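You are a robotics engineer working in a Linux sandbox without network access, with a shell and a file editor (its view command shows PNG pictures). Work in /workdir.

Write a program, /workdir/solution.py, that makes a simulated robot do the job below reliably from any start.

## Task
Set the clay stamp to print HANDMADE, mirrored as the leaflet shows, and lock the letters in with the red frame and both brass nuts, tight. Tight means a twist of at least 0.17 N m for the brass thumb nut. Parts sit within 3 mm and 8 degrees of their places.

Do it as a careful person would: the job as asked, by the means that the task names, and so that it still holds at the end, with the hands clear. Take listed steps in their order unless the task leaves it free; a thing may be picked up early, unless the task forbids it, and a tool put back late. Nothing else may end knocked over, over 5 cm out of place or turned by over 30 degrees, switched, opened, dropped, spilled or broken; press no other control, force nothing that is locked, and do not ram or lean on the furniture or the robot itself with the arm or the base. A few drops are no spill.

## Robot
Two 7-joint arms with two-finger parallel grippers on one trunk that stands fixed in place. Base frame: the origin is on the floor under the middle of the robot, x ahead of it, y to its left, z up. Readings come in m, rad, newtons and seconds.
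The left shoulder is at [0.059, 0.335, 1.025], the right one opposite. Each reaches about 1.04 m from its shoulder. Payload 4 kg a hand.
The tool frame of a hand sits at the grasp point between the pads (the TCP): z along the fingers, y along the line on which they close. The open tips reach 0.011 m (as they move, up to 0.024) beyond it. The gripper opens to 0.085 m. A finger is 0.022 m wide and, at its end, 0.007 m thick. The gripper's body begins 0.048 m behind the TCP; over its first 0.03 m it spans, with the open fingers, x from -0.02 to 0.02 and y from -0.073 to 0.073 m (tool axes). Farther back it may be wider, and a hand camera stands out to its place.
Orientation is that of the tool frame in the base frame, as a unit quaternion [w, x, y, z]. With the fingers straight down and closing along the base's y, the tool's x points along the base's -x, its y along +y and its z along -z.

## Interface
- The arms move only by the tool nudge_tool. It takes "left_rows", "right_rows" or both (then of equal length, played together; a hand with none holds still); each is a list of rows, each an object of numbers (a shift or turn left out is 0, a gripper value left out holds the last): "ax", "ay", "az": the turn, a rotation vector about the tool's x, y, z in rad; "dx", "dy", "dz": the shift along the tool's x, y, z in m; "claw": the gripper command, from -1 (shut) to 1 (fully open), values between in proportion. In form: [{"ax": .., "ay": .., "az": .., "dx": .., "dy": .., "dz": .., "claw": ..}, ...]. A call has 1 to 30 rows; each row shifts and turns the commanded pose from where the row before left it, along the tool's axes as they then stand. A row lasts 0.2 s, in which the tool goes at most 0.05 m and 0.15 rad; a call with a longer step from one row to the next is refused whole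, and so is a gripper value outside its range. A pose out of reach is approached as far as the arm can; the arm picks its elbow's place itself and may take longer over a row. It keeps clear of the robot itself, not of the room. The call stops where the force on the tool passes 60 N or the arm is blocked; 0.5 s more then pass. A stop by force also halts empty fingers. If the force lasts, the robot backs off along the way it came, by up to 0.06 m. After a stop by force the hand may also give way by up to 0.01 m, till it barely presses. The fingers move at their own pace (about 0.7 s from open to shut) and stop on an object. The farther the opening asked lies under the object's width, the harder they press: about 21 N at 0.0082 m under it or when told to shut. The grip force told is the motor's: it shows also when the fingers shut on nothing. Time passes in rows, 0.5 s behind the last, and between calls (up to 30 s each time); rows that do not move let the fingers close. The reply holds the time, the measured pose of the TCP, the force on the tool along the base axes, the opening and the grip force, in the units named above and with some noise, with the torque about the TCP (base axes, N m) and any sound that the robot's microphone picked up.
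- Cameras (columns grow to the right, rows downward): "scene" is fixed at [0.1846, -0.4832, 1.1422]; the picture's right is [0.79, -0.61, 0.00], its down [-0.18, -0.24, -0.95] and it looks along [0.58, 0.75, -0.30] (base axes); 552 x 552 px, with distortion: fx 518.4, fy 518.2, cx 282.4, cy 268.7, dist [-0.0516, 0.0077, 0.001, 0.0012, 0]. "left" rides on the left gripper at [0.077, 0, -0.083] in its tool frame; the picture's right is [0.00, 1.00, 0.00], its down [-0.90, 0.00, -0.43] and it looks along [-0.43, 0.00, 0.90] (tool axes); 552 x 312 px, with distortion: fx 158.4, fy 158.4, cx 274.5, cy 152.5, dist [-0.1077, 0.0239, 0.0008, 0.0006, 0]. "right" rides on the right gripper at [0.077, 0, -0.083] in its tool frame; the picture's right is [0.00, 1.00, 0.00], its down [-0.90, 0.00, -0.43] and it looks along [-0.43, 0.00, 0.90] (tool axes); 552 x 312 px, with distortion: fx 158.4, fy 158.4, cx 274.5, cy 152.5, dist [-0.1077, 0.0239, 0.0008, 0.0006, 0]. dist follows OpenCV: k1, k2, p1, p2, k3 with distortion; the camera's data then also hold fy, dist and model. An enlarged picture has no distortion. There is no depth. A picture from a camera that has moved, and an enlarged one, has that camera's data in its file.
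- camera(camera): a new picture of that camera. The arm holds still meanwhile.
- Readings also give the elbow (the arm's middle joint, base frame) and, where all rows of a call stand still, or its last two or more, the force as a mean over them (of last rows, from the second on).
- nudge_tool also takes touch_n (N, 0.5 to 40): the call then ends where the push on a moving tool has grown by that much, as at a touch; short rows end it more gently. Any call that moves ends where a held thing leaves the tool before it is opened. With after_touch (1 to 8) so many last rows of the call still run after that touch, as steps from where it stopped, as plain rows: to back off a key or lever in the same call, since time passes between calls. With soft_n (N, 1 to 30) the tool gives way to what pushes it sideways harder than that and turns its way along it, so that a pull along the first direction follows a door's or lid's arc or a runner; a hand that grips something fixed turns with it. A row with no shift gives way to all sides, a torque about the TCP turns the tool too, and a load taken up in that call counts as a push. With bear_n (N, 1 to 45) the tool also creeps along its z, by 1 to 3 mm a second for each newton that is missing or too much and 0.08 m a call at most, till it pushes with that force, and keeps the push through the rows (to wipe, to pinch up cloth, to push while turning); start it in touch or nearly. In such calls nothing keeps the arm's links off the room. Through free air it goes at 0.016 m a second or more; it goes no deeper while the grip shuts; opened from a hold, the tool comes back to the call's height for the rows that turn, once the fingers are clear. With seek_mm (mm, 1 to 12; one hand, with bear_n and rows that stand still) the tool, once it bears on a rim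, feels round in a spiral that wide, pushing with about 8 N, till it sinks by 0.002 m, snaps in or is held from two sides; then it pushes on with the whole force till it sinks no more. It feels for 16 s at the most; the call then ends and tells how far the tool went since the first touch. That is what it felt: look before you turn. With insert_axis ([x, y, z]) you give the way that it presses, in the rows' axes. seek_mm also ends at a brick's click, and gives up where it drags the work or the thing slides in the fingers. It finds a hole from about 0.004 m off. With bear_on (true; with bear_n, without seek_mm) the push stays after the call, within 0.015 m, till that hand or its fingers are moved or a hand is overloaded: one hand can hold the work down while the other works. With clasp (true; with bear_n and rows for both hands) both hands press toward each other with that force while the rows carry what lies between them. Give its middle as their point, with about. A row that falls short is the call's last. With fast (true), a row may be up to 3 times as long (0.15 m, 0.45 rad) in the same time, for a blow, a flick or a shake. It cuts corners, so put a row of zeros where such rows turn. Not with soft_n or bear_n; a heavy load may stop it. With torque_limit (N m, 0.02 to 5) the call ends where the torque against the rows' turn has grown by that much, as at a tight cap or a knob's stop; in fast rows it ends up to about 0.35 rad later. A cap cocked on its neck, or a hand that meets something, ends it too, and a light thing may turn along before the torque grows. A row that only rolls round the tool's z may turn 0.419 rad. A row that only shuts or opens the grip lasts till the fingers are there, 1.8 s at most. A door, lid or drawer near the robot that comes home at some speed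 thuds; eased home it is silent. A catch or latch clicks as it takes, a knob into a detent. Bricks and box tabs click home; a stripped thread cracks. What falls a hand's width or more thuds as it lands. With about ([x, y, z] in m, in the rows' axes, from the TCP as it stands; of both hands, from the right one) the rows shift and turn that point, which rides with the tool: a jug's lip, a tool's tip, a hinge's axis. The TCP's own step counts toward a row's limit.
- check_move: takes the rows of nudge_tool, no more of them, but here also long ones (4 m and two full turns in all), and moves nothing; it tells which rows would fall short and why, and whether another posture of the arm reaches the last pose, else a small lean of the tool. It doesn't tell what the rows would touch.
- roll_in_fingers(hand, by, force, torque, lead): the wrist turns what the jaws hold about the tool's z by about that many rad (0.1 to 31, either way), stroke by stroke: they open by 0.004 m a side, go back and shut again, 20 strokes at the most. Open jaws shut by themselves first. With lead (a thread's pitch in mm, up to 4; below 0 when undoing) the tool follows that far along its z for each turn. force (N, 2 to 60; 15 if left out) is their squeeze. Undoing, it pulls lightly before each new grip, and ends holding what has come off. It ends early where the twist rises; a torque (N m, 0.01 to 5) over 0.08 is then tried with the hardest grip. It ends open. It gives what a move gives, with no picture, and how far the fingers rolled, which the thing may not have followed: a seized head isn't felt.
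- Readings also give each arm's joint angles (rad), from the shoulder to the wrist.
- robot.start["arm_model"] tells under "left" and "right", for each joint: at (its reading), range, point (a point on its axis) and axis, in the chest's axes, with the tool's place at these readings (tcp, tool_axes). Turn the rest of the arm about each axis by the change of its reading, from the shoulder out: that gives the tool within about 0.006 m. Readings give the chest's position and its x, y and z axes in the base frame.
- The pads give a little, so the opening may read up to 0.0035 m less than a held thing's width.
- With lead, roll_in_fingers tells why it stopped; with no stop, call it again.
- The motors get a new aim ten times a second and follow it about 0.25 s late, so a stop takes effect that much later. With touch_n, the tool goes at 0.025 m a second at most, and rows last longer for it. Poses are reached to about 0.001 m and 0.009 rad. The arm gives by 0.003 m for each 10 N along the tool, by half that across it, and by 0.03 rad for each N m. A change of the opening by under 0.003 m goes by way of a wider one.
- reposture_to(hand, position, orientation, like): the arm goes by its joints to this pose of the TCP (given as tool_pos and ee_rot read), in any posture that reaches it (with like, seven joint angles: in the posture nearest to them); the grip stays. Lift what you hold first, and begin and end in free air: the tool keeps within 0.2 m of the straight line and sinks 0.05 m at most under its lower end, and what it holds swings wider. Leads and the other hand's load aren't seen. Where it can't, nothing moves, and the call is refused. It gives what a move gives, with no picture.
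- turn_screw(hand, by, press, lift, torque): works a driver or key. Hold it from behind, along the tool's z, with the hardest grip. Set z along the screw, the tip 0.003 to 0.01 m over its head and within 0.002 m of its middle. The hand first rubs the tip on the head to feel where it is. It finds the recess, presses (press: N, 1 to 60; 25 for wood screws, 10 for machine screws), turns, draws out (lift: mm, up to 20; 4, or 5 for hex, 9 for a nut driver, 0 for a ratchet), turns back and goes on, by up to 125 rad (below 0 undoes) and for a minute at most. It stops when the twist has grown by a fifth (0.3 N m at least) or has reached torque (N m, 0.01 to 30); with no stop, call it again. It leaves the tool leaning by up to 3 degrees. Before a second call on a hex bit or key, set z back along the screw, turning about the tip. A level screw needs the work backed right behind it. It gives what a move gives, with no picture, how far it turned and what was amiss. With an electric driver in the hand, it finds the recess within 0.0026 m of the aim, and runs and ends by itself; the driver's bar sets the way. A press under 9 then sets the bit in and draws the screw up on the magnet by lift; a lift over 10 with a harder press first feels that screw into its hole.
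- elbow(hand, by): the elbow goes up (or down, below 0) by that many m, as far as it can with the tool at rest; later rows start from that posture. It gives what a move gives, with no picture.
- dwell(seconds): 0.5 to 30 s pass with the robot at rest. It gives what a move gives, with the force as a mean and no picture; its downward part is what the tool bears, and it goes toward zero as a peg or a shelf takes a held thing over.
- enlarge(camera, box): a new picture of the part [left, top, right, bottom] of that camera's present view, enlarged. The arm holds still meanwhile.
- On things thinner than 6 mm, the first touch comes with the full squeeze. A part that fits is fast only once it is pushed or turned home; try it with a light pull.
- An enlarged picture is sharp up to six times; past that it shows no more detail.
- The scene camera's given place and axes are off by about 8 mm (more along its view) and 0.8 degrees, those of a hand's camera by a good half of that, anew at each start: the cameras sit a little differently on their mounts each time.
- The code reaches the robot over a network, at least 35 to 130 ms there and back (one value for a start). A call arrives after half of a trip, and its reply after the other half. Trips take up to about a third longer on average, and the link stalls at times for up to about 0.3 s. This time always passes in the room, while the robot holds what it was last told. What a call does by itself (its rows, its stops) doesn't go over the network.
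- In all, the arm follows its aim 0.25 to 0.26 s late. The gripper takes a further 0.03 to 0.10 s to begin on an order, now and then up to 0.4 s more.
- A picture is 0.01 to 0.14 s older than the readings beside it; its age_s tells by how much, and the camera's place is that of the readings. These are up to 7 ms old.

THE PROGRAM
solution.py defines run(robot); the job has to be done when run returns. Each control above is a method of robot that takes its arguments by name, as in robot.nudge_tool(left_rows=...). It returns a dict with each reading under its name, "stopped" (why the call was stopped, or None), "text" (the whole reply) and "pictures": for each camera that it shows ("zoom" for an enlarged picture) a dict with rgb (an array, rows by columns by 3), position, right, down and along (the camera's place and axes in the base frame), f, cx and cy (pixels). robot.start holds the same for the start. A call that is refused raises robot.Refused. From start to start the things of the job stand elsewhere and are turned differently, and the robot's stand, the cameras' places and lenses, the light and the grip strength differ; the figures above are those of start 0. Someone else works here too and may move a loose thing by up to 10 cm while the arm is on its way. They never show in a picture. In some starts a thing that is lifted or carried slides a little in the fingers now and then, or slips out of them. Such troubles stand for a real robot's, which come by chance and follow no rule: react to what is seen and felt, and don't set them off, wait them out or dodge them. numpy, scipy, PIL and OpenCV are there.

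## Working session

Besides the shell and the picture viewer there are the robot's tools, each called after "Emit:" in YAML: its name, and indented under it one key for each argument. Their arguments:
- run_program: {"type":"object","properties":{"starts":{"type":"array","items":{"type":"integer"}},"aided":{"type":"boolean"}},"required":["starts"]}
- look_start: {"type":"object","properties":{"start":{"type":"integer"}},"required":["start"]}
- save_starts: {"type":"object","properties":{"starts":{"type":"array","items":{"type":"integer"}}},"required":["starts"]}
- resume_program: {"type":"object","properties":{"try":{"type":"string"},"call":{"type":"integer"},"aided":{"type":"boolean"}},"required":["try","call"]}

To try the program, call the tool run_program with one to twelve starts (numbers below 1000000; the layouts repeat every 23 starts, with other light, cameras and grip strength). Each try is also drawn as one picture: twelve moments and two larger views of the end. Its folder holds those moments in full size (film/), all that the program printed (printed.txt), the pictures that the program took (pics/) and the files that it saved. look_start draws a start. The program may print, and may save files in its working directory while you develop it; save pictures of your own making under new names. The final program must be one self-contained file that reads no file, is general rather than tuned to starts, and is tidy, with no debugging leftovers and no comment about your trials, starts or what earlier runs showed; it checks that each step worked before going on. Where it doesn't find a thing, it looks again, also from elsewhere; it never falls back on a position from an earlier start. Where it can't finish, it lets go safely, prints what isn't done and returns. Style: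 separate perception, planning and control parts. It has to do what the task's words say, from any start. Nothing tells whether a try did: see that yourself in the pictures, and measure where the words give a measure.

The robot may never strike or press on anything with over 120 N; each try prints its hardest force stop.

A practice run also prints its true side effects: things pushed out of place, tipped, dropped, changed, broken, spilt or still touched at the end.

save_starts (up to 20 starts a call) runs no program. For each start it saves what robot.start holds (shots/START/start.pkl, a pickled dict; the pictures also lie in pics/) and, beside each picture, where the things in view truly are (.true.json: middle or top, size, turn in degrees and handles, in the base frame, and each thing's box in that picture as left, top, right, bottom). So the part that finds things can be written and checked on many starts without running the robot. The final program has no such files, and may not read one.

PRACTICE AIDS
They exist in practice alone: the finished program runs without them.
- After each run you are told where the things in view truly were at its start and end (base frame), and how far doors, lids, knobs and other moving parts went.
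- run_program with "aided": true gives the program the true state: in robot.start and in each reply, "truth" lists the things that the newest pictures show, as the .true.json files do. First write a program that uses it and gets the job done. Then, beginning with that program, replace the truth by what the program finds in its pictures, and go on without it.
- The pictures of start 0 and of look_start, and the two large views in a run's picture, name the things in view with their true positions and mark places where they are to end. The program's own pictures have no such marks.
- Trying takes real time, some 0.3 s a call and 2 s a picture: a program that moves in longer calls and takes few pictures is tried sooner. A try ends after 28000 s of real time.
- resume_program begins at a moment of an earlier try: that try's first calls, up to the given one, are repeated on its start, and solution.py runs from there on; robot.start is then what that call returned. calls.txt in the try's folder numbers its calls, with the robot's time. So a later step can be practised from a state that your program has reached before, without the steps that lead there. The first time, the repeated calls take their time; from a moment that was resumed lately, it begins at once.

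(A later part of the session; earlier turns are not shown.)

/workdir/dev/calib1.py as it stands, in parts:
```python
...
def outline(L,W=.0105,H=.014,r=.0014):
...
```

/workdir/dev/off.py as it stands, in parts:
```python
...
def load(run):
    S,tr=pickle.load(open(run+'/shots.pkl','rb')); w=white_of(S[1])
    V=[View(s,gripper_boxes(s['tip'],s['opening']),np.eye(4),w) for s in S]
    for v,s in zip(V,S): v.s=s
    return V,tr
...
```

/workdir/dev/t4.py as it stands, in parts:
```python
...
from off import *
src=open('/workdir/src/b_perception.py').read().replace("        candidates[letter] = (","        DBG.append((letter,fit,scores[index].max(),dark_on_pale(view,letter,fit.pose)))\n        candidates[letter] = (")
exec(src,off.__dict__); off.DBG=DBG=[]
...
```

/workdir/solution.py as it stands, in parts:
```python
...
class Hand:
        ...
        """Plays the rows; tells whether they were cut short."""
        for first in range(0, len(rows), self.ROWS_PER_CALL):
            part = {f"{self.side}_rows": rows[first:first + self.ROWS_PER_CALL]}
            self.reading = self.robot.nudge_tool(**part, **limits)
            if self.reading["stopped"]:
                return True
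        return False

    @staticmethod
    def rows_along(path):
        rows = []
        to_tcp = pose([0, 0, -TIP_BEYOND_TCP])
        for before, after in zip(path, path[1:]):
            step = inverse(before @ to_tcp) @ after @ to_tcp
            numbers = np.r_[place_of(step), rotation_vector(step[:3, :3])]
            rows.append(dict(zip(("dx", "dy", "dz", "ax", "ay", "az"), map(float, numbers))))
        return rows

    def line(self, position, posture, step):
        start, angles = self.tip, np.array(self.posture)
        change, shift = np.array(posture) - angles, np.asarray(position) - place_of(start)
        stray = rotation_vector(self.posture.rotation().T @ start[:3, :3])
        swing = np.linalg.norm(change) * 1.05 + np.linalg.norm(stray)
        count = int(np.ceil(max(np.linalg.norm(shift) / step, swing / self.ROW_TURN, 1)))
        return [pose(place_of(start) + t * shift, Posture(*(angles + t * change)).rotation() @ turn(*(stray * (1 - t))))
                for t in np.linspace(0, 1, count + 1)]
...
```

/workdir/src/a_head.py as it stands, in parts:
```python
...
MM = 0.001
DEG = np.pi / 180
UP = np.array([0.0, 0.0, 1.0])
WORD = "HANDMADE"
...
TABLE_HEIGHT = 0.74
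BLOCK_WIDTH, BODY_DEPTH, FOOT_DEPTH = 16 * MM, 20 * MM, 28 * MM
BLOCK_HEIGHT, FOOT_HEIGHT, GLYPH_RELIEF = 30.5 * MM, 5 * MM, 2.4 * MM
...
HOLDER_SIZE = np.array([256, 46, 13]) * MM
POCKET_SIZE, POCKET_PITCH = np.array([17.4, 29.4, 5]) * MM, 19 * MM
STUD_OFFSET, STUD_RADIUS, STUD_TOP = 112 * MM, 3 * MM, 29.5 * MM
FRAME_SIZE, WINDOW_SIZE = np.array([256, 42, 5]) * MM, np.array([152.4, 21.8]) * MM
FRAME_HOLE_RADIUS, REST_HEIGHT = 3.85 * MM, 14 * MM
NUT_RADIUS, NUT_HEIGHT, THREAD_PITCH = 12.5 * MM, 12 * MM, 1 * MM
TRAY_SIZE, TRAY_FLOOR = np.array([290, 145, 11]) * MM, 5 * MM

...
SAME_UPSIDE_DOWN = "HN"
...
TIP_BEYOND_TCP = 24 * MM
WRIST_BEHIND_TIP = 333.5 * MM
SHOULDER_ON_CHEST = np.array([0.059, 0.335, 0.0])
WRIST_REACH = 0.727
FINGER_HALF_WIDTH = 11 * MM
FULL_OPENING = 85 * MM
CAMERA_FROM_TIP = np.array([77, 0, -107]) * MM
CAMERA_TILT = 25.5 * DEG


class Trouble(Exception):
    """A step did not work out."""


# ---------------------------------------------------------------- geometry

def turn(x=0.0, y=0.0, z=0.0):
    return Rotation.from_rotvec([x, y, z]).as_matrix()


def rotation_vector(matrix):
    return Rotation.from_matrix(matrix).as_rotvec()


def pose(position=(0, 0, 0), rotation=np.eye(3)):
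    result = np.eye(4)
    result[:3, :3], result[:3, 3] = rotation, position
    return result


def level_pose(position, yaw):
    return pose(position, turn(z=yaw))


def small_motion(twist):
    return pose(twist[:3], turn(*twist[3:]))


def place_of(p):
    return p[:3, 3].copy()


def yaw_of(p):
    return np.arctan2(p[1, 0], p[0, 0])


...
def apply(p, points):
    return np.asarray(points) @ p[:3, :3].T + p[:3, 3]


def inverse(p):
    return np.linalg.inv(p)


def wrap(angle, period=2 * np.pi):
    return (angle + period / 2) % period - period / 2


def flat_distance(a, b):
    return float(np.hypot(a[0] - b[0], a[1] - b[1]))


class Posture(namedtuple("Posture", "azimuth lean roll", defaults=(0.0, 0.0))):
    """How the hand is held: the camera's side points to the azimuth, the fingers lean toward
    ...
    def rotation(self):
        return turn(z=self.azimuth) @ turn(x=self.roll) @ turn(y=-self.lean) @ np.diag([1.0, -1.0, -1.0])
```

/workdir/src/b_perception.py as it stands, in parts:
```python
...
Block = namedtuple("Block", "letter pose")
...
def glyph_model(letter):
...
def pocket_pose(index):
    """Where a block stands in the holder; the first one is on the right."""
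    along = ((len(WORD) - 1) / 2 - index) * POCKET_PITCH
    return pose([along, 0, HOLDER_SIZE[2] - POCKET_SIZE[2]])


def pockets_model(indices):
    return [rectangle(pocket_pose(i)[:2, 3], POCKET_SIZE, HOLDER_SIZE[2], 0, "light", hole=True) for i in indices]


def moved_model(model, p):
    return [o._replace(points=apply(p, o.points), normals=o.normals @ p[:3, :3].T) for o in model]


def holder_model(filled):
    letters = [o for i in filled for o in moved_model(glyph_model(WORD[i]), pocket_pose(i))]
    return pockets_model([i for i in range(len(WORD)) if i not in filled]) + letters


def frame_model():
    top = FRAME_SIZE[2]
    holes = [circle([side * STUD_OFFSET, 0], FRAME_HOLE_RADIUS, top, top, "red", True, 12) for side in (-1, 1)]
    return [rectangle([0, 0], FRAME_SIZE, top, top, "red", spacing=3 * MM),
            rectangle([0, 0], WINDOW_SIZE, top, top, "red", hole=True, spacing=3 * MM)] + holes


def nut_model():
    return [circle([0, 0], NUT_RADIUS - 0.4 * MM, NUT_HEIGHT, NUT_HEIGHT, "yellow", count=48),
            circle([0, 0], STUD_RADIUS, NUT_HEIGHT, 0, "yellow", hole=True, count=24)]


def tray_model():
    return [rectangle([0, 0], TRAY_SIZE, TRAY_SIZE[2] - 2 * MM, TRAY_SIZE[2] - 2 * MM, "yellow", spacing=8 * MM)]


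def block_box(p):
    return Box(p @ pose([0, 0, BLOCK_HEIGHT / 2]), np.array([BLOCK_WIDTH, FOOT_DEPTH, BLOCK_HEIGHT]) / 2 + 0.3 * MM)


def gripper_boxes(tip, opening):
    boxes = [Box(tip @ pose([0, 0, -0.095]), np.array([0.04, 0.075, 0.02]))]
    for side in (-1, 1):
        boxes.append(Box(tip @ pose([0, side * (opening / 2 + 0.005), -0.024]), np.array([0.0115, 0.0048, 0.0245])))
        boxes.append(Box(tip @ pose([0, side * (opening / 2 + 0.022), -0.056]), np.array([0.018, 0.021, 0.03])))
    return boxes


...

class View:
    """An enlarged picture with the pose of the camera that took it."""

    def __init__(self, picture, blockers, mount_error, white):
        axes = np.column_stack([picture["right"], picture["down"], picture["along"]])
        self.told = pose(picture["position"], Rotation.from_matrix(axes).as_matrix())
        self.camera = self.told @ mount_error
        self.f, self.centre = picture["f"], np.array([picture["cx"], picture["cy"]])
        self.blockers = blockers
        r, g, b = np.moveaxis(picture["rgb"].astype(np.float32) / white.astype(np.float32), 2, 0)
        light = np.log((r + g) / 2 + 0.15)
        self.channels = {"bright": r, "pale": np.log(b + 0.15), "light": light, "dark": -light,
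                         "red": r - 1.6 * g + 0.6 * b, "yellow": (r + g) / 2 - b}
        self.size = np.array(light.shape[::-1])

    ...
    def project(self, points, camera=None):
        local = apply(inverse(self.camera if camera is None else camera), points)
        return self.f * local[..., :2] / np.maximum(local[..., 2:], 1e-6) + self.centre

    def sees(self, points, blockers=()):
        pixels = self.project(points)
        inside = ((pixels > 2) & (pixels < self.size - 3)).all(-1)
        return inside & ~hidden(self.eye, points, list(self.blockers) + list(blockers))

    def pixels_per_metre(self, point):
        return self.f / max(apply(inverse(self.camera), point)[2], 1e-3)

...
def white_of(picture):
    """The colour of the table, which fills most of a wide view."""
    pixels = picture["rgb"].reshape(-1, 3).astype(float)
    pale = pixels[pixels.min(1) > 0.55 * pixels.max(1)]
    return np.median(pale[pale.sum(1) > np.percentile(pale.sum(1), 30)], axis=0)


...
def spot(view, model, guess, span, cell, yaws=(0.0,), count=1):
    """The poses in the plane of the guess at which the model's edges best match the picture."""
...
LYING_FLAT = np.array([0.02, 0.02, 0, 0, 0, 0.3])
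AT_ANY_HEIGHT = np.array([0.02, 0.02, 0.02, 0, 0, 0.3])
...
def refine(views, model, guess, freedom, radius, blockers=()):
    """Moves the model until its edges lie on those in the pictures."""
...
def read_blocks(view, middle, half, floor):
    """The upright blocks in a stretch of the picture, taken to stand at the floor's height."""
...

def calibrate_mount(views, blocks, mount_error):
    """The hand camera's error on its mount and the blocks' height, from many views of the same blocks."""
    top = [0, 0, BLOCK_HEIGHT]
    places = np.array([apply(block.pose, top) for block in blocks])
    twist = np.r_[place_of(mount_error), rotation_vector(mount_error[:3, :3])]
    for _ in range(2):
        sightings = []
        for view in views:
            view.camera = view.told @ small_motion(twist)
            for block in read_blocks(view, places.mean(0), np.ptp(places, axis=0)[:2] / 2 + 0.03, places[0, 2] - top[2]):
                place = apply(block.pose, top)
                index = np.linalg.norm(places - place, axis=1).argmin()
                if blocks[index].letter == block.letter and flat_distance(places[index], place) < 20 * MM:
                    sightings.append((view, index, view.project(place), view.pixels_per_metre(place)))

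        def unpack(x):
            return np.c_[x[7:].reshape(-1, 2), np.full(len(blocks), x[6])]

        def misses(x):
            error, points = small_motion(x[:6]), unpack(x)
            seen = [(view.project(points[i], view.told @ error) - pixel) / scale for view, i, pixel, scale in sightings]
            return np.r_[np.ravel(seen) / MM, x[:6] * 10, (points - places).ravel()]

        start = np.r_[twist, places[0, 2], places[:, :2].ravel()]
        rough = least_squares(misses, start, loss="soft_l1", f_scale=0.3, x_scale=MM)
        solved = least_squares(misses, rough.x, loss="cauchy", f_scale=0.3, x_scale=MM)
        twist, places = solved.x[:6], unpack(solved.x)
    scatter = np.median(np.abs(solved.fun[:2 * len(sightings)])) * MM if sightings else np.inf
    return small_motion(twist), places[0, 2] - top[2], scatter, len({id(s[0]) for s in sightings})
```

```bash
cd /workdir/src; python3 - <<'EOF'
p='a_head.py'; s=open(p).read()
s+='''
    @staticmethod
    def of(tip, near=sum(AZIMUTH_RANGE) / 2):
        azimuth = near + wrap(np.arctan2(tip[1, 1], tip[0, 1]) + np.pi / 2 - near)
        ahead, aside, up = turn(z=-azimuth) @ tip[:3, 2]
        return Posture(azimuth, np.arctan2(ahead, np.hypot(aside, up)), np.arctan2(aside, -up))

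    def at(self, position):
        return pose(position, self.rotation())
'''
s=s.replace("WRIST_REACH = 0.727\n","WRIST_REACH = 0.727\nAZIMUTH_RANGE = (-185 * DEG, 130 * DEG)\n")
s=s.replace("CAMERA_FROM_TIP = np.array([77, 0, -107]) * MM\n","")
open(p,'w').write(s)

p='b_perception.py'; s=open(p).read()
s=s.replace('''    def __init__(self, picture, blockers, mount_error, white):
        axes = np.column_stack([picture["right"], picture["down"], picture["along"]])
        self.told = pose(picture["position"], Rotation.from_matrix(axes).as_matrix())
''','''    def __init__(self, picture, blockers, mount_error, white):
        self.told = told_pose(picture)
''')
s=s.replace('''class View:''','''def told_pose(picture):
    axes = np.column_stack([picture["right"], picture["down"], picture["along"]])
    return pose(picture["position"], Rotation.from_matrix(axes).as_matrix())


class View:''')
open(p,'w').write(s)
EOF
cat > c_planning.py <<'EOF'


# ---------------------------------------------------------------- planning

class Scene:
    """What is known of the things on the table."""

    def __init__(self):
        self.table = TABLE_HEIGHT
        self.tray = self.holder = self.frame = None
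        self.blocks, self.nuts = [], []
        self.letters_set, self.nuts_on = {}, set()
        self.frame_on = False

    def floor_at(self, point):
        for part, size, height in ((self.tray, TRAY_SIZE, TRAY_FLOOR), (self.holder, HOLDER_SIZE, HOLDER_SIZE[2])):
            if part is not None and (np.abs(apply(inverse(part), point)[:2]) < size[:2] / 2).all():
                return self.table + height
        return self.table

    def set_block(self, index):
        return self.holder @ self.letters_set[index]

    def stud_top(self, side):
        return apply(self.holder, [side * STUD_OFFSET, 0, STUD_TOP])

    def note_block(self, block):
        self.forget_block(block)
        self.blocks.append(block)

    def forget_block(self, block):
        self.blocks = [b for b in self.blocks if flat_distance(place_of(b.pose), place_of(block.pose)) > 12 * MM]

    def obstacles(self, apart_from=None):
        """Things as (pose of the underside, size), leaving out the one at the given pose."""
        things = []
        for p in [block.pose for block in self.blocks] + [self.set_block(i) for i in self.letters_set]:
            things += [(p, [BLOCK_WIDTH, BODY_DEPTH, BLOCK_HEIGHT]), (p, [BLOCK_WIDTH, FOOT_DEPTH, FOOT_HEIGHT])]
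        things += [(nut, [2 * NUT_RADIUS, 2 * NUT_RADIUS, NUT_HEIGHT]) for nut in self.nuts]
        if self.frame is not None and not self.frame_on:
            things.append((self.frame, FRAME_SIZE))
        if self.holder is not None:
            things.append((self.holder, HOLDER_SIZE))
            things += [(self.holder @ pose([side * STUD_OFFSET, 0, 0]), [2 * STUD_RADIUS] * 2 + [STUD_TOP])
                       for side in (-1, 1)]
        if self.tray is not None:
            for side in (-1, 1):
                things.append((self.tray @ pose([side * (TRAY_SIZE[0] - RIM_WIDTH) / 2, 0, 0]), [RIM_WIDTH, *TRAY_SIZE[1:]]))
                things.append((self.tray @ pose([0, side * (TRAY_SIZE[1] - RIM_WIDTH) / 2, 0]), [TRAY_SIZE[0], RIM_WIDTH, TRAY_SIZE[2]]))
        if apart_from is not None:
            things = [(p, size) for p, size in things if flat_distance(place_of(p), place_of(apart_from)) > 4 * MM]
        return [(p, np.array(size)) for p, size in things]


@lru_cache(None)
def gripper_points(opening):
    """Points on the fingers and the gripper's body, in the tip's frame."""
    points = []
    for back, thickness, half_width in np.array([(0, 7.5, 11), (4, 7.5, 11), (8, 8, 11), (14, 12, 11), (20, 14, 11),
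                                                 (27, 14, 11), (34, 26, 14), (42, 32, 19), (52, 42, 20), (72, 58, 20)]) * MM:
        for out in np.linspace(0, thickness, int(thickness / (4 * MM)) + 2):
            for x in np.linspace(-half_width, half_width, 7):
                points += [(x, side * (opening / 2 + out), -back) for side in (-1, 1)]
    return np.array(points)


def clearance(points, obstacles):
    """How far the points, coming down from above, stay from the obstacles."""
    least = np.inf
    for p, size in obstacles:
        local = apply(inverse(p), points)
        outside = np.c_[np.abs(local[:, :2]) - size[:2] / 2, local[:, 2] - size[2]]
        least = min(least, (np.linalg.norm(np.maximum(outside, 0), axis=1) + np.minimum(outside.max(1), 0)).min())
    return least


def slab_points(p, size):
    x, y = (np.linspace(-s / 2, s / 2, int(s / (5 * MM)) + 2) for s in size[:2])
    return apply(p, np.stack(np.broadcast_arrays(x[None], y[:, None], 0.0), -1).reshape(-1, 3))


Grasp = namedtuple("Grasp", "tip opening width")


class Planner:
    """Chooses grasps and postures that the arm reaches and that clear the things about."""

    LEANS = np.array([25.5, 20, 30, 15, 35, 10, 40, 5, 0]) * DEG

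    def __init__(self, scene, shoulder):
        self.scene, self.shoulder = scene, shoulder

    def reaches(self, tip, rise=0.035):
        wrists = [apply(tip, [0, 0, -WRIST_BEHIND_TIP]) + height * UP for height in (0, rise)]
        within = all(np.linalg.norm(wrist - self.shoulder) < WRIST_REACH for wrist in wrists)
        return within and AZIMUTH_RANGE[0] <= Posture.of(tip).azimuth <= AZIMUTH_RANGE[1]

    def room(self, grasp, target):
        return clearance(apply(grasp.tip, gripper_points(grasp.opening)), self.scene.obstacles(target))

    @staticmethod
    def block_grasp(block, quarter, lean, play):
        """Above the foot, and set back so that the pads miss the neighbour in the holder."""
        width = BLOCK_WIDTH if quarter % 2 else BODY_DEPTH
        back = FINGER_HALF_WIDTH * np.cos(lean) - 8.7 * MM
        height = FOOT_HEIGHT + 3 * MM + FINGER_HALF_WIDTH * np.sin(lean)
        turned = block @ level_pose([0, 0, 0], quarter * np.pi / 2)
        return Grasp(turned @ Posture(0, lean).at([-back, 0, height]), width + 2 * play, width)

    def grasp_for_pocket(self, block, index):
        """A grasp with which the block can go straight into its pocket, if there is one."""
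        goal = self.scene.holder @ pocket_pose(index)
        for play in (6 * MM, 3 * MM):
            for lean in self.LEANS:
                grasp = self.block_grasp(block, 0, lean, play)
                if self.reaches(grasp.tip) and self.reaches(goal @ inverse(block) @ grasp.tip) \
                        and self.room(grasp, block) > 2 * MM:
                    return grasp
        return None

    def grasp_to_move(self, block, goal):
        """The roomiest grasp with which the block can be stood down at the goal."""
        grasps = [self.block_grasp(block, quarter, lean, play)
                  for play in (6 * MM, 3 * MM) for lean in (10 * DEG, 0, 20 * DEG, 30 * DEG, 40 * DEG) for quarter in range(4)]
        grasps = [g for g in grasps if self.reaches(g.tip) and self.reaches(goal @ inverse(block) @ g.tip)]
        return max(grasps, key=lambda g: min(self.room(g, block), 3 * MM), default=None)

    def free_spot(self, near):
        """A place on the tray with room all round, turned like the holder."""
        tray = self.scene.tray
        spots = slab_points(tray @ pose([0, 0, TRAY_FLOOR]), TRAY_SIZE - 0.06)[::2]
        others = [place_of(p) for p in [b.pose for b in self.scene.blocks] + self.scene.nuts]
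        room = [min([flat_distance(spot, other) for other in others] + [0.05]) for spot in spots]
        best = np.argmax(np.array(room) - 0.02 * np.linalg.norm(spots - near, axis=1))
        return level_pose(spots[best], yaw_of(self.scene.holder))

    def viewpoint(self, point, height, camera, postures):
        """A tip pose that puts the camera straight above the point."""
        for posture in postures:
            tip = posture.at(point + height * UP - posture.rotation() @ place_of(camera))
            if self.reaches(tip, rise=0):
                return tip
        raise Trouble("the camera cannot get over the place")
EOF
cat > d_control.py <<'EOF'


# ---------------------------------------------------------------- control: the arm and its camera

class Hand:
    """Moves one hand about its tip, always starting from the measured pose."""

    ROW_STEP, ROW_TURN, ROWS_PER_CALL, HOP = 0.04, 0.13, 30, 2.5 * MM

    def __init__(self, robot, side):
        self.robot, self.side = robot, side
        self.reading = robot.start

    def value(self, name):
        return np.array(self.reading[f"{self.side}_{name}"], dtype=float)

    @property
    def tip(self):
        w, x, y, z = self.value("ee_rot")
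        axes = Rotation.from_quat([x, y, z, w]).as_matrix()
        return pose(self.value("tool_pos") + TIP_BEYOND_TCP * axes[:, 2], axes)

    @property
    def position(self):
        return place_of(self.tip)

    @property
    def opening(self):
        return float(self.value("gripper_width"))

    def send(self, rows, **limits):
        """Plays the rows; tells whether they were cut short."""
        for first in range(0, len(rows), self.ROWS_PER_CALL):
            part = {f"{self.side}_rows": rows[first:first + self.ROWS_PER_CALL]}
            self.reading = self.robot.nudge_tool(**part, **limits)
            if self.reading["stopped"]:
                return True
        return False

    @staticmethod
    def rows_along(path):
        rows = []
        to_tcp = pose([0, 0, -TIP_BEYOND_TCP])
        for before, after in zip(path, path[1:]):
            step = inverse(before @ to_tcp) @ after @ to_tcp
            numbers = np.r_[place_of(step), rotation_vector(step[:3, :3])]
            rows.append(dict(zip(("dx", "dy", "dz", "ax", "ay", "az"), map(float, numbers))))
        return rows

    def line(self, goal, step):
        start = self.tip
        angles = np.array(Posture.of(start))
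        change, shift = np.array(Posture.of(goal)) - angles, place_of(goal) - place_of(start)
        swing = np.hypot(abs(change[0]) + 0.5 * abs(change[1]) * abs(np.sin(angles[2])), np.linalg.norm(change[1:]))
        count = int(np.ceil(max(np.linalg.norm(shift) / step, swing / self.ROW_TURN, 1)))
        return [Posture(*(angles + t * change)).at(place_of(start) + t * shift) for t in np.linspace(0, 1, count + 1)]

    def move(self, goal, opening=None, step=ROW_STEP, rest=0, **limits):
        """Takes the tip straight to a pose; tells whether the move was cut short."""
        rows = self.rows_along(self.line(goal, step))
        if opening is not None:
            rows[0]["claw"] = self.claw(opening)
        return self.send(rows + [{"dx": 0.0}] * rest, **limits)

    def shift(self, offset, step=ROW_STEP, **limits):
        """Adds a shift to the commanded pose; tells whether the move was cut short."""
        count = int(np.ceil(max(np.linalg.norm(offset) / step, 1)))
        dx, dy, dz = map(float, self.tip[:3, :3].T @ offset / count)
        return self.send([{"dx": dx, "dy": dy, "dz": dz}] * count, **limits)

    def settle(self, goal, sideways=0.6 * MM, upward=0.8 * MM, angles=(0.015, 0.015, 0.015), tries=16):
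        """Corrects the pose until it is measured to be right; tells whether it is.

        The joints move in steps and ignore tiny commands, so each correction includes a small hop."""
        for attempt in range(tries + 1):
            now = self.tip
            offset = place_of(goal) - place_of(now)
            twist = rotation_vector(goal[:3, :3] @ now[:3, :3].T)
            miss = max(np.hypot(*offset[:2]) / sideways, abs(offset[2]) / upward, *np.abs(twist) / angles)
            if miss < 1 + max(2 * attempt / tries - 1, 0):
                return True
            if attempt == tries or np.linalg.norm(offset) > 0.03 or np.linalg.norm(twist) > 0.1:
                return False
            gain = max(0.8 / (1 + 0.5 * attempt), 0.35)
            aim = pose(place_of(now) + gain * offset, turn(*(gain * twist)) @ now[:3, :3])
            if self.send(self.rows_along([now, raised(aim, self.HOP), aim])):
                return False

    @staticmethod
    def claw(opening):
        return float(np.clip(2 * opening / FULL_OPENING - 1, -1, 1))

    def open(self, opening):
        self.send([{"claw": self.claw(opening)}])

    def shut(self):
        self.send([{"claw": -1.0}])
        return self.opening


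class Camera:
    """Takes enlarged pictures with the hand's camera."""

    def __init__(self, robot, hand):
        self.robot, self.hand = robot, hand
        self.lens = robot.start["pictures"][hand.side]
        self.mounts = [inverse(hand.tip) @ told_pose(self.lens)]
        self.mount_error, self.white = np.eye(4), None

    @property
    def told_mount(self):
        mean = np.mean(self.mounts, axis=0)
        return pose(place_of(mean), Rotation.from_matrix(mean[:3, :3]).as_matrix())

    @property
    def mount(self):
        return self.told_mount @ self.mount_error

    def tip_at(self, view):
        return view.told @ inverse(self.told_mount)

    def snap(self, points, margin=0.0):
        """A picture enlarged to the points and a margin round them."""
        local = apply(inverse(self.hand.tip @ self.mount), np.atleast_2d(points))
        local = np.concatenate([local + margin * np.array(side) for side in ((1, 0, 0), (-1, 0, 0), (0, 1, 0), (0, -1, 0))])
        lens = self.lens
        flat = np.clip(local[:, :2] / np.maximum(local[:, 2:], 0.02), -1.6, 1.6)
        square = (flat ** 2).sum(1, keepdims=True)
        pixels = flat * (1 + lens["dist"][0] * square + lens["dist"][1] * square ** 2) * lens["f"] + [lens["cx"], lens["cy"]]
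        size = np.array(lens["rgb"].shape[1::-1])
        half = size / 2 * np.clip((np.ptp(pixels, axis=0) / size).max(), 1 / 6, 0.8)
        middle = np.clip((pixels.min(0) + pixels.max(0)) / 2, half, size - half)
        box = [int(round(edge)) for edge in np.r_[middle - half, middle + half]]
        picture = self.robot.enlarge(camera=self.hand.side, box=box)["pictures"]["zoom"]
        self.mounts.append(inverse(self.hand.tip) @ told_pose(picture))
        if self.white is None:
            self.white = white_of(picture)
        return View(picture, gripper_boxes(self.hand.tip, self.hand.opening), self.mount_error, self.white)
EOF
python3 - <<'EOF'
p='a_head.py'; s=open(p).read()
s=s.replace('''def small_motion''','''def raised(p, height):
    return pose(height * UP) @ p


def at_height(p, height):
    return raised(p, height - p[2, 3])


def small_motion''')
s=s.replace("TRAY_SIZE, TRAY_FLOOR = np.array([290, 145, 11]) * MM, 5 * MM","TRAY_SIZE, TRAY_FLOOR, RIM_WIDTH = np.array([290, 145, 11]) * MM, 4.7 * MM, 6 * MM")
open(p,'w').write(s)
EOF
cat > e_looking.py <<'EOF'


# ---------------------------------------------------------------- perception: looking for things

class Lookout:
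    """Moves the camera about to find and measure the things, and keeps the scene up to date."""

    PLACES = [(0.60, 0.10), (0.76, 0.10), (0.60, -0.08), (0.76, -0.08), (0.60, 0.24), (0.76, 0.24)]
    WORK_AREA = np.array([[0.47, -0.28], [0.95, 0.40]])
    HALF_TURN = np.arange(-180, 0, 2) * DEG

    def __init__(self, hand, camera, scene, planner):
        self.hand, self.camera, self.scene, self.planner = hand, camera, scene, planner

    def go_over(self, point, height, postures=(), **options):
        """Puts the camera straight above the point, in the first posture that reaches."""
        away = np.arctan2(*(point - self.planner.shoulder)[1::-1])
        postures = [*postures, Posture(away, CAMERA_TILT), Posture(away, 40 * DEG)]
        tip = self.planner.viewpoint(point, height, self.camera.mount, postures)
        travel(self.hand, tip, self.scene.table + TRAVEL_HEIGHT, rest=2, **options)

    def wide_view(self, place, azimuth=0.0, height=0.29):
        middle = np.r_[place, self.scene.table]
        ahead = turn(z=azimuth) @ [1, 0, 0]
        self.go_over(middle - 0.02 * ahead, height, [Posture(azimuth, CAMERA_TILT)])
        return self.camera.snap([middle - 0.12 * ahead, middle + 0.18 * ahead])

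    def wide_views(self, near):
        """Views of the table, nearest to a point first, then once more from other sides."""
        places = sorted(self.PLACES, key=lambda place: flat_distance(place, near))
        for azimuth, height in ((0.0, 0.29), (-40 * DEG, 0.24)):
            for place in places:
                yield self.wide_view(place, azimuth, height)

    def sight(self, view, model, height, cell, yaws, least, count=1):
        """The poses in a wide view at which the model fits well."""
        low, high = np.maximum(self.WORK_AREA[0], view.eye[:2] - 0.28), np.minimum(self.WORK_AREA[1], view.eye[:2] + 0.28)
        found = spot(view, model, pose([*(low + high) / 2, self.scene.table + height]), (high - low) / 2, cell, yaws, count)
        return [refine([view], model, p, LYING_FLAT, 2 * MM).pose for score, p in found if score > least]

    def search(self, name, near, find):
        for view in self.wide_views(near):
            found = find(view)
            if found:
                return found
        raise Trouble(f"the {name} is nowhere to be seen")

    def sight_tray(self, view):
        return self.sight(view, tray_model(), 0, 2 * MM, self.HALF_TURN, 0.6)

    def sight_holder(self, view):
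        return self.sight(view, holder_model(self.scene.letters_set), 0, MM, self.HALF_TURN, 0.5)

    def sight_frame(self, view):
        return self.sight(view, frame_model(), REST_HEIGHT, 1.5 * MM, self.HALF_TURN, 0.65)

    def sight_nuts(self, view):
        return self.sight(view, nut_model(), 0, MM, [0.0], 0.55, count=2)

    def sight_blocks(self, view):
        """Notes the loose blocks in a view, and forgets those that are no longer there."""
        scene = self.scene
        level = scene.table + TRAY_FLOOR
        found = []
        for block in read_blocks(view, view.eye, (0.26, 0.26), level):
            top = apply(block.pose, [0, 0, BLOCK_HEIGHT])
            floor = scene.floor_at(top)
            place = top + (top - view.eye) * (floor - level) / (top - view.eye)[2]
            if all(flat_distance(place, place_of(scene.set_block(i))) > 10 * MM for i in scene.letters_set):
                found.append(Block(block.letter, level_pose([*place[:2], floor], yaw_of(block.pose))))
        corners = [[x, y, BLOCK_HEIGHT] for x in (-0.012, 0.012) for y in (-0.012, 0.012)]
        scene.blocks = [block for block in scene.blocks if not view.sees(apply(block.pose, corners)).all()]
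        for block in found:
            scene.note_block(block)
        return found

    def calibrate(self):
        """Finds the camera's error on its mount and the table's height from the letters on the tray."""
        scene, camera = self.scene, self.camera
        middle = apply(scene.tray, [0, 0, TRAY_FLOOR + BLOCK_HEIGHT])
        views = []
        for along, azimuth, lean, distance in CALIBRATION_VIEWS:
            point = middle + along * scene.tray[:3, 0]
            posture = Posture(azimuth * DEG, lean * DEG)
            eye = posture.at([0, 0, 0]) @ camera.mount
            tip = posture.at(point - distance * eye[:3, 2] - place_of(eye))
            if self.planner.reaches(tip, rise=0):
                travel(self.hand, tip, scene.table + TRAVEL_HEIGHT, rest=2, opening=FULL_OPENING)
                views.append(camera.snap(point, 0.36 * distance))
        error, floor, scatter, used = calibrate_mount(views, middle, scene.table + TRAY_FLOOR, camera.mount_error)
        if used < 5 or scatter > 0.4 * MM:
            raise Trouble("the camera could not be calibrated")
        camera.mount_error, scene.table = error, floor - TRAY_FLOOR

    def survey(self):
        """Finds the tray, calibrates over it, and then finds the rest."""
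        scene = self.scene
        scene.tray, = self.search("tray", self.PLACES[0], self.sight_tray)
        self.calibrate()
        self.survey_tray()
        scene.holder, = self.search("holder", self.PLACES[1], self.survey_parts)

    def survey_tray(self):
        scene = self.scene
        scene.tray, = self.search("tray", place_of(scene.tray), self.sight_tray)
        self.go_over(place_of(scene.tray), 0.26, [Posture(0, CAMERA_TILT)], opening=FULL_OPENING)
        for side in (-1, 1):
            self.sight_blocks(self.camera.snap(apply(scene.tray, [side * 0.055, 0, BLOCK_HEIGHT]), 0.065))

    def survey_parts(self, view):
        self.scene.nuts = self.sight_nuts(view) or self.scene.nuts
        self.scene.frame, = self.sight_frame(view) or [self.scene.frame]
        return self.sight_holder(view)

    def inspect_block(self, block, postures):
        """The block as seen from straight above, or None if it is not there."""
        top = apply(block.pose, [0, 0, BLOCK_HEIGHT])
        self.go_over(top, 0.155, postures, opening=0.05)
        view = self.camera.snap(top, 0.04)
        self.scene.forget_block(block)
        for seen in self.sight_blocks(view):
            if seen.letter == block.letter and flat_distance(place_of(seen.pose), top) < 8 * MM:
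                return Block(seen.letter, refine([view], glyph_model(seen.letter), seen.pose, LYING_FLAT, MM).pose)
        return None

    def find_block(self, letter):
        """A loose block with the letter, freshly measured."""
        scene = self.scene

        def wanted(view=None):
            if view is not None:
                self.sight_blocks(view)
            return [block for block in scene.blocks if block.letter == letter]

        near = place_of(scene.tray)
        for _ in range(4):
            block = min(wanted() or self.search(f"letter {letter}", near, wanted), key=lambda b: b.pose[1, 3])
            near = place_of(block.pose)
            facing = Posture.of(Posture(yaw_of(self.readable(block).pose)).at(near))._replace(lean=CAMERA_TILT)
            seen = self.inspect_block(block, [facing])
            if seen:
                return self.readable(seen)
        raise Trouble(f"the letter {letter} could not be made out")

    def readable(self, block):
        """A letter that reads the same upside down is taken the way that needs less turning."""
        if block.letter in SAME_UPSIDE_DOWN and abs(wrap(yaw_of(block.pose) - yaw_of(self.scene.holder))) > np.pi / 2:
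            return Block(block.letter, block.pose @ level_pose([0, 0, 0], np.pi))
        return block

    def measure_pocket(self, view, index, blockers):
        """Corrects the holder's pose about an empty pocket; tells whether the pocket was found."""
        scene = self.scene
        blockers = [*blockers, *(block_box(scene.set_block(i)) for i in scene.letters_set)]
        pocket = pocket_pose(index)
        model = moved_model(holder_model(scene.letters_set), inverse(pocket))
        (_, rough), = spot(view, [o for o in model if abs(o.points[:, 0].mean()) < 0.045], scene.holder @ pocket,
                           5 * MM, 0.5 * MM, np.arange(-2, 2.1) * DEG)
        own = moved_model(pockets_model([index]), inverse(pocket))
        fit = refine([view], own, rough, LYING_FLAT, MM, blockers)
        if fit.agreement < 0.7 or fit.count < 22:
            return False
        scene.holder = fit.pose @ inverse(pocket)
        return True

    def measure_held(self, model, hold, freedom=LYING_FLAT, view=None):
        """The fit of a held thing, with its pose given in the tip's frame."""
        points = np.concatenate([outline.points for outline in model])
        view = view or self.camera.snap(apply(self.hand.tip @ hold, points), 7 * MM)
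        tip = self.camera.tip_at(view)
        (_, rough), = spot(view, model, tip @ hold, 5 * MM, 0.4 * MM, np.arange(-9, 10, 3) * DEG)
        fit = refine([view], model, refine([view], model, rough, LYING_FLAT, MM).pose, freedom, MM)
        return fit._replace(pose=inverse(tip) @ fit.pose)
EOF
cat > f_job.py <<'EOF'


# ---------------------------------------------------------------- control: the job

def travel(hand, goal, safe_height, **options):
    """Goes to a pose without sweeping low over the table."""
    low = min(hand.position[2], goal[2, 3]) < safe_height - 3 * MM
    if low and flat_distance(hand.position, place_of(goal)) > 5 * MM:
        if hand.position[2] < safe_height - 3 * MM:
            stopped_short(hand, hand.move(at_height(hand.tip, safe_height), step=0.015))
        if goal[2, 3] < safe_height - 3 * MM:
            stopped_short(hand, hand.move(at_height(goal, safe_height), **options))
    stopped_short(hand, hand.move(goal, **options))


def stopped_short(hand, stopped):
    if stopped:
        raise Trouble(f"a move was cut short ({hand.reading['stopped']})")


Load = namedtuple("Load", "model hold look width")


class Job:
    CARRY_STEP = 0.02

    def __init__(self, robot):
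        self.robot = robot
        self.hand = Hand(robot, "left")
        self.camera = Camera(robot, self.hand)
        self.scene = Scene()
        shoulder = np.array(robot.start["chest position"]) + SHOULDER_ON_CHEST @ np.array(robot.start["chest axes"])
        self.planner = Planner(self.scene, shoulder)
        self.lookout = Lookout(self.hand, self.camera, self.scene, self.planner)
        self.load = None

    @property
    def safe_height(self):
        return self.scene.table + TRAVEL_HEIGHT

    def prepare(self):
        Hand(self.robot, "right").move(Posture(-np.pi).at(PARKING_PLACE))
        self.lookout.survey()

    # -- picking up and putting down

    def pick(self, grasp, model, target):
        """Grips the thing at the target pose and measures how it sits in the fingers."""
        hand = self.hand
        travel(hand, at_height(grasp.tip, self.safe_height), self.safe_height, opening=grasp.opening)
        hand.settle(at_height(grasp.tip, self.safe_height), 1.5 * MM, 3 * MM)
        if hand.move(raised(grasp.tip, 2 * MM), step=5 * MM, touch_n=4):
            raise Trouble("the fingers met something on the way down")
        hand.move(grasp.tip)
        hand.settle(grasp.tip, 0.7 * MM, 0.7 * MM, tries=8)
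        if abs(hand.shut() - grasp.width) > 3 * MM:
            hand.open(grasp.opening)
            raise Trouble("the fingers did not close on the part")
        centred = pose(place_of(target), level_pose([0, 0, 0], yaw_of(target))[:3, :3])
        guess = inverse(hand.tip) @ centred
        guess[1, 3] = 0
        view = self.camera.snap(apply(hand.tip @ guess, model[0].points), 7 * MM)
        fit = self.lookout.measure_held(model, guess, view=view)
        if fit.agreement < 0.7:
            hand.open(grasp.opening)
            raise Trouble("the part does not sit properly in the fingers")
        look = self.lookout.measure_held(model, fit.pose, AT_ANY_HEIGHT, view).pose
        self.load = Load(model, fit.pose, look, hand.opening)
        print("  hold", (1e3 * place_of(inverse(guess) @ fit.pose)).round(2), "dz", round(1e3 * (inverse(fit.pose) @ look)[2, 3], 2))  # DEV

    def slide(self, view=None):
        """How far the load has moved in the fingers since it was gripped, along its own axes."""
        if abs(self.hand.opening - self.load.width) > 3 * MM:
            raise Trouble("the part has slipped out")
        fit = self.lookout.measure_held(self.load.model, self.load.hold, AT_ANY_HEIGHT, view)
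        moved = place_of(inverse(self.load.look) @ fit.pose)
        print("  slide", (1e3 * moved).round(2), round(fit.agreement, 2))  # DEV
        return moved if fit.agreement > 0.6 else np.full(3, np.inf)

    def tip_for(self, goal):
        return goal @ inverse(self.load.hold)

    def release(self, play=3.5 * MM):
        hand = self.hand
        hand.open(self.load.width + 2 * play)
        self.load = None
        hand.shift((self.safe_height - hand.position[2]) * UP, step=0.012)

    def stand_down(self, goal):
        hand = self.hand
        travel(hand, raised(self.tip_for(goal), 8 * MM), self.safe_height, step=self.CARRY_STEP)
        hand.shift(-14 * MM * UP, step=1.5 * MM, touch_n=2)
        self.release(6 * MM)

    # -- the letters

    def fetch_block(self, index):
        """Picks up the block for a pocket, first standing it elsewhere if it cannot be gripped as needed."""
        scene, letter = self.scene, WORD[index]
        for _ in range(3):
            block = self.lookout.find_block(letter)
            grasp = self.planner.grasp_for_pocket(block.pose, index)
            scene.forget_block(block)
            if grasp:
                return self.pick(grasp, glyph_model(letter), block.pose)
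            goal = self.planner.free_spot(place_of(block.pose))
            grasp = self.planner.grasp_to_move(block.pose, goal)
            if not grasp:
                break
            self.pick(grasp, glyph_model(letter), block.pose)
            self.stand_down(goal)
            scene.note_block(Block(letter, goal))
        raise Trouble(f"there is no way to grip the letter {letter}")

    def look_at_pocket(self, index):
        hand, scene, lookout = self.hand, self.scene, self.lookout
        for _ in range(3):
            rim = raised(scene.holder @ pocket_pose(index), POCKET_SIZE[2])
            tip = at_height(self.tip_for(rim), self.safe_height)
            eye = place_of(tip @ self.camera.mount)
            travel(hand, pose([*(place_of(rim) - eye)[:2], 0]) @ tip, self.safe_height, step=self.CARRY_STEP, rest=2)
            view = self.camera.snap(place_of(rim), 0.034)
            if lookout.measure_pocket(view, index, [block_box(hand.tip @ self.load.hold)]):
                return
            scene.holder, = lookout.search("holder", place_of(scene.holder), lookout.sight_holder)
        raise Trouble("the pocket could not be made out")

    def insert_block(self, index):
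        hand, scene = self.hand, self.scene
        rim = raised(scene.holder @ pocket_pose(index), POCKET_SIZE[2])
        travel(hand, self.tip_for(rim @ pose([-3 * MM, 0, 6 * MM])), self.safe_height, step=0.01)
        for nudge in POKES:
            level = self.tip_for(rim @ pose([*nudge, 0]))
            hand.move(raised(level, 2.5 * MM), rest=1)
            moved = self.slide()
            if np.linalg.norm(moved * [1, 1, 0.4]) > 0.5 * MM:
                raise Trouble("the block has slid in the fingers")
            hand.move(raised(level, 1.2 * MM))
            hand.settle(raised(level, 1.2 * MM), 0.3 * MM, 0.6 * MM)
            print("  hover", (1e3 * (hand.position - place_of(level))).round(2), end=" ")  # DEV
            hand.shift(-4 * MM * UP)
            print("step", (1e3 * (hand.position - place_of(level))).round(2), hand.value("ft_force"), end=" ")  # DEV
            if hand.position[2] < level[2, 3] - 1.5 * MM or hand.value("ft_force")[2] < 2.5:
                hand.shift((level[2, 3] - POCKET_SIZE[2] - 2.5 * MM - hand.position[2]) * UP, step=MM, touch_n=3)
            print("end", (1e3 * (hand.position - place_of(level))).round(2), hand.value("ft_force"))  # DEV
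            if hand.position[2] < level[2, 3] - 3 * MM:
                return
            hand.shift(4 * MM * UP)
        raise Trouble("the block would not go into its pocket")

    def check_letter(self, index):
        scene = self.scene
        pocket = scene.holder @ pocket_pose(index)
        top = apply(pocket, [0, 0, BLOCK_HEIGHT])
        self.lookout.go_over(top, 0.155, [Posture(yaw_of(scene.holder), CAMERA_TILT)])
        view, model = self.camera.snap(top, 0.025), glyph_model(WORD[index])
        (_, rough), = spot(view, model, pocket, 4 * MM, 0.4 * MM)
        fit = refine([view], model, rough, AT_ANY_HEIGHT, MM)
        off = place_of(inverse(pocket) @ fit.pose)
        print("  check", (1e3 * off).round(2), round(wrap(yaw_of(fit.pose) - yaw_of(pocket)) / DEG, 1), round(fit.agreement, 2))  # DEV
        if fit.agreement < 0.7 or np.hypot(*off[:2]) > 2.5 * MM or abs(off[2]) > 3.5 * MM:
            raise Trouble("the block does not sit in its pocket")
        scene.letters_set[index] = inverse(scene.holder) @ at_height(fit.pose, pocket[2, 3])

    def set_letter(self, index):
        self.fetch_block(index)
        self.look_at_pocket(index)
        self.insert_block(index)
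        self.release()
        self.check_letter(index)

    def recover(self):
        """Gets the hand empty and clear after a step went wrong."""
        hand = self.hand
        if self.load and hand.opening > 5 * MM:
            goal = self.planner.free_spot(hand.position)
            self.stand_down(goal)
            self.lookout.survey_tray()
        self.load = None
        hand.move(at_height(hand.tip, max(self.safe_height, hand.position[2])), step=0.012)

    def attempt(self, name, step, *arguments):
        for _ in range(4):
            try:
                step(*arguments)
                print(f"{name}: done at {self.hand.reading['time_s']:.0f} s")
                return
            except Trouble as trouble:
                print(f"{name}: {trouble}")
                self.recover()
        raise Trouble(f"{name} failed")


def run(robot):
    job = Job(robot)
    try:
        job.prepare()
        print("mount", (1e3 * np.r_[place_of(job.camera.mount_error), rotation_vector(job.camera.mount_error[:3, :3])]).round(1), "table", round(job.scene.table, 4), "".join(b.letter for b in job.scene.blocks))  # DEV
        for index, letter in enumerate(WORD):
            job.attempt(f"letter {index + 1} ({letter})", job.set_letter, index)
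    except Trouble as trouble:
        print(f"Not done: {trouble}")
EOF
python3 - <<'EOF'
p='a_head.py'; s=open(p).read()
s=s.replace('''CAMERA_TILT = 25.5 * DEG
''','''CAMERA_TILT = 25.5 * DEG
PARKING_PLACE = (0.28, -0.20, 1.15)
TRAVEL_HEIGHT = 60 * MM

# Views for calibrating the camera: place along the tray, azimuth and lean in degrees, distance.
CALIBRATION_VIEWS = [(-0.07, 0, 25.5, 0.165), (0.07, 0, 25.5, 0.165), (-0.04, 70, 10, 0.16), (0.0, 0, 45, 0.18),
                     (0.03, -30, 0, 0.15), (0.0, -90, 45, 0.18), (0.06, -90, 25.5, 0.155), (-0.06, -90, 25.5, 0.155),
                     (0.0, -170, 0, 0.15), (0.0, -90, 25.5, 0.26)]

# Where to try next when a part does not drop in at once.
POKES = np.array([(0, 0), (0, 0), (-0.7, 0), (0.7, 0), (0, 0.7), (0, -0.7), (-1.3, 0), (1.3, 0)]) * MM
''')
open(p,'w').write(s)
p='b_perception.py'; s=open(p).read()
a=s.index("def calibrate_mount")
s=s[:a]+'''def calibrate_mount(views, middle, floor, mount_error):
    """The camera's error on its mount and the height of the floor under some blocks, from many
    views of them; also the scatter that is left and the number of views that counted."""
    twist = np.r_[place_of(mount_error), rotation_vector(mount_error[:3, :3])]
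    for _ in range(2):
        letters, places, sightings = [], [], []
        for view in views:
            view.camera = view.told @ small_motion(twist)
            for block in read_blocks(view, middle, (0.16, 0.16), floor):
                top = apply(block.pose, [0, 0, BLOCK_HEIGHT])
                same = [i for i, place in enumerate(places) if letters[i] == block.letter and flat_distance(place, top) < 0.025]
                if not same:
                    letters.append(block.letter)
                    places.append(top[:2])
                sightings.append((view, same[0] if same else len(places) - 1, view.project(top), view.pixels_per_metre(top)))
        if len(sightings) < len(places) + 8:
            return mount_error, floor, np.inf, 0
        start = np.r_[twist, floor + BLOCK_HEIGHT, np.ravel(places)]

        def misses(x):
            error, tops = small_motion(x[:6]), np.c_[x[7:].reshape(-1, 2), np.full(len(places), x[6])]
            seen = [(view.project(tops[i], view.told @ error) - pixel) / scale for view, i, pixel, scale in sightings]
            return np.r_[np.ravel(seen) / MM, x[:6] * 5, x[6:] - start[6:]]

        rough = least_squares(misses, start, loss="soft_l1", f_scale=0.3, x_scale=MM)
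        solved = least_squares(misses, rough.x, loss="cauchy", f_scale=0.3, x_scale=MM)
        twist, floor = solved.x[:6], solved.x[6] - BLOCK_HEIGHT
    scatter = np.median(np.abs(solved.fun[:2 * len(sightings)])) * MM
    return small_motion(twist), floor, scatter, len({id(sighting[0]) for sighting in sightings})
'''
open(p,'w').write(s)
EOF
cat > ../dev/build.py <<'EOF'
import sys,re
parts=['a_head','b_perception','e_looking','c_planning','d_control','f_job']
s=''.join(open(f'/workdir/src/{p}.py').read() for p in parts)
if 'final' in sys.argv:
    s=''.join(l for l in s.splitlines(True) if '# DEV' not in l)
else:
    s+=open('/workdir/dev/hook.py').read()
    for a in sys.argv[1:]: s+=open(a).read()
open('/workdir/solution.py','w').write(s)
compile(s,'solution.py','exec')
EOF
cat > ../dev/hook.py <<'EOF'

import pickle as _pk, traceback as _tb
_SHOTS=[]; _snap=Camera.snap; _run=run; _JOB=[]; _ji=Job.__init__
def _snap2(self,*a,**k):
    import inspect
    rob=self.robot
    class W:
        def enlarge(s,**kw):
            r=rob.enlarge(**kw); s.r=r; return r
    self.robot=w=W()
    try: v=_snap(self,*a,**k)
    finally: self.robot=rob
    z=dict(w.r['pictures']['zoom']); z['rgb']=cv2.imencode('.png',z['rgb'])[1]
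    _SHOTS.append(dict(z,tag=inspect.stack()[1].function,tip=self.hand.tip,opening=self.hand.opening,t=self.hand.reading['time_s'],error=self.mount_error,white=self.white,truth=w.r.get('truth')))
    return v
Camera.snap=_snap2
def _ji2(self,robot): _ji(self,robot); _JOB.append(self)
Job.__init__=_ji2
_STATES=[]; _att=Job.attempt
def _att2(self,name,*a):
    _STATES.append((name,self.hand.reading['time_s'],_pk.dumps((self.scene.__dict__|{'blocks':[tuple(b) for b in self.scene.blocks]},self.camera.mounts,self.camera.mount_error,self.camera.white))))
    return _att(self,name,*a)
Job.attempt=_att2
def run(robot):
    try: _run(robot)
    except Exception: print(_tb.format_exc()[-900:])
    j=_JOB[0]
    _STATES.append(('end',j.hand.reading['time_s'],_pk.dumps((j.scene.__dict__|{'blocks':[tuple(b) for b in j.scene.blocks]},j.camera.mounts,j.camera.mount_error,j.camera.white))))
    _pk.dump(_SHOTS,open('shots.pkl','wb')); _pk.dump(_STATES,open('states.pkl','wb'))
EOF
cd ..; python3 dev/build.py; python3 -m pyflakes solution.py 2>/dev/null | head
```

```text
(no output)
```

Emit:
run_program:
  starts: [4]

```text
start 4: the program ran to its end; ended at 26 s after 14 calls; force stops 0; side effects: none; picture: runs/014_start4/film.png
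truly, at the start (base frame, m): type holder middle [0.738, 0.079, 0.755], turned -86.0 degrees; letter h block middle [0.572, 0.151, 0.76], turned -86.0 degrees; letter a block middle [0.572, 0.201, 0.76], turned -93.0 degrees; letter n block middle [0.631, 0.252, 0.76], turned -87.0 degrees; letter d block middle [0.573, 0.051, 0.76], turned 95.0 degrees; letter m block middle [0.633, 0.102, 0.76], turned -91.0 degrees; letter a block middle [0.633, 0.052, 0.76], turned -84.0 degrees; letter d block middle [0.632, 0.202, 0.76], turned 88.0 degrees; letter e block middle [0.573, 0.101, 0.76], turned -92.0 degrees; clamp frame middle [0.848, 0.042, 0.756], turned -106.0 degrees; brass thumb nut middle [0.733, 0.299, 0.746], turned -95.0 degrees; brass thumb nut middle [0.721, -0.109, 0.746], turned -64.0 degrees; letter t block middle [0.571, 0.251, 0.76], turned -94.0 degrees; letter k block middle [0.632, 0.152, 0.76], turned -85.0 degrees; type tray middle [0.602, 0.152, 0.745], turned -89.0 degrees; brush carton middle [0.64, -0.218, 0.749], turned -2.0 degrees
truly, at the end (base frame, m): type holder middle [0.738, 0.079, 0.755], turned -86.0 degrees; letter h block middle [0.572, 0.151, 0.76], turned -86.0 degrees; letter a block middle [0.572, 0.201, 0.76], turned -93.0 degrees; letter n block middle [0.631, 0.252, 0.76], turned -87.0 degrees; letter d block middle [0.573, 0.051, 0.76], turned 95.0 degrees; letter m block middle [0.633, 0.102, 0.76], turned -91.0 degrees; letter a block middle [0.633, 0.052, 0.76], turned -84.0 degrees; letter d block middle [0.632, 0.202, 0.76], turned 88.0 degrees; letter e block middle [0.573, 0.101, 0.76], turned -92.0 degrees; clamp frame middle [0.848, 0.042, 0.756], turned -106.0 degrees; brass thumb nut middle [0.733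, 0.299, 0.746], turned -95.0 degrees; brass thumb nut middle [0.721, -0.109, 0.746], turned -64.0 degrees; letter t block middle [0.571, 0.251, 0.76], turned -94.0 degrees; letter k block middle [0.632, 0.152, 0.76], turned -85.0 degrees; type tray middle [0.602, 0.152, 0.745], turned -89.0 degrees; frame rest middle [0.848, 0.042, 0.747], turned -106.0 degrees
Not done: a move was cut short (stopped in row 12 (left hand): the arm was blocked (upper arm on something outside); the commanded pose is now the measured one)
```

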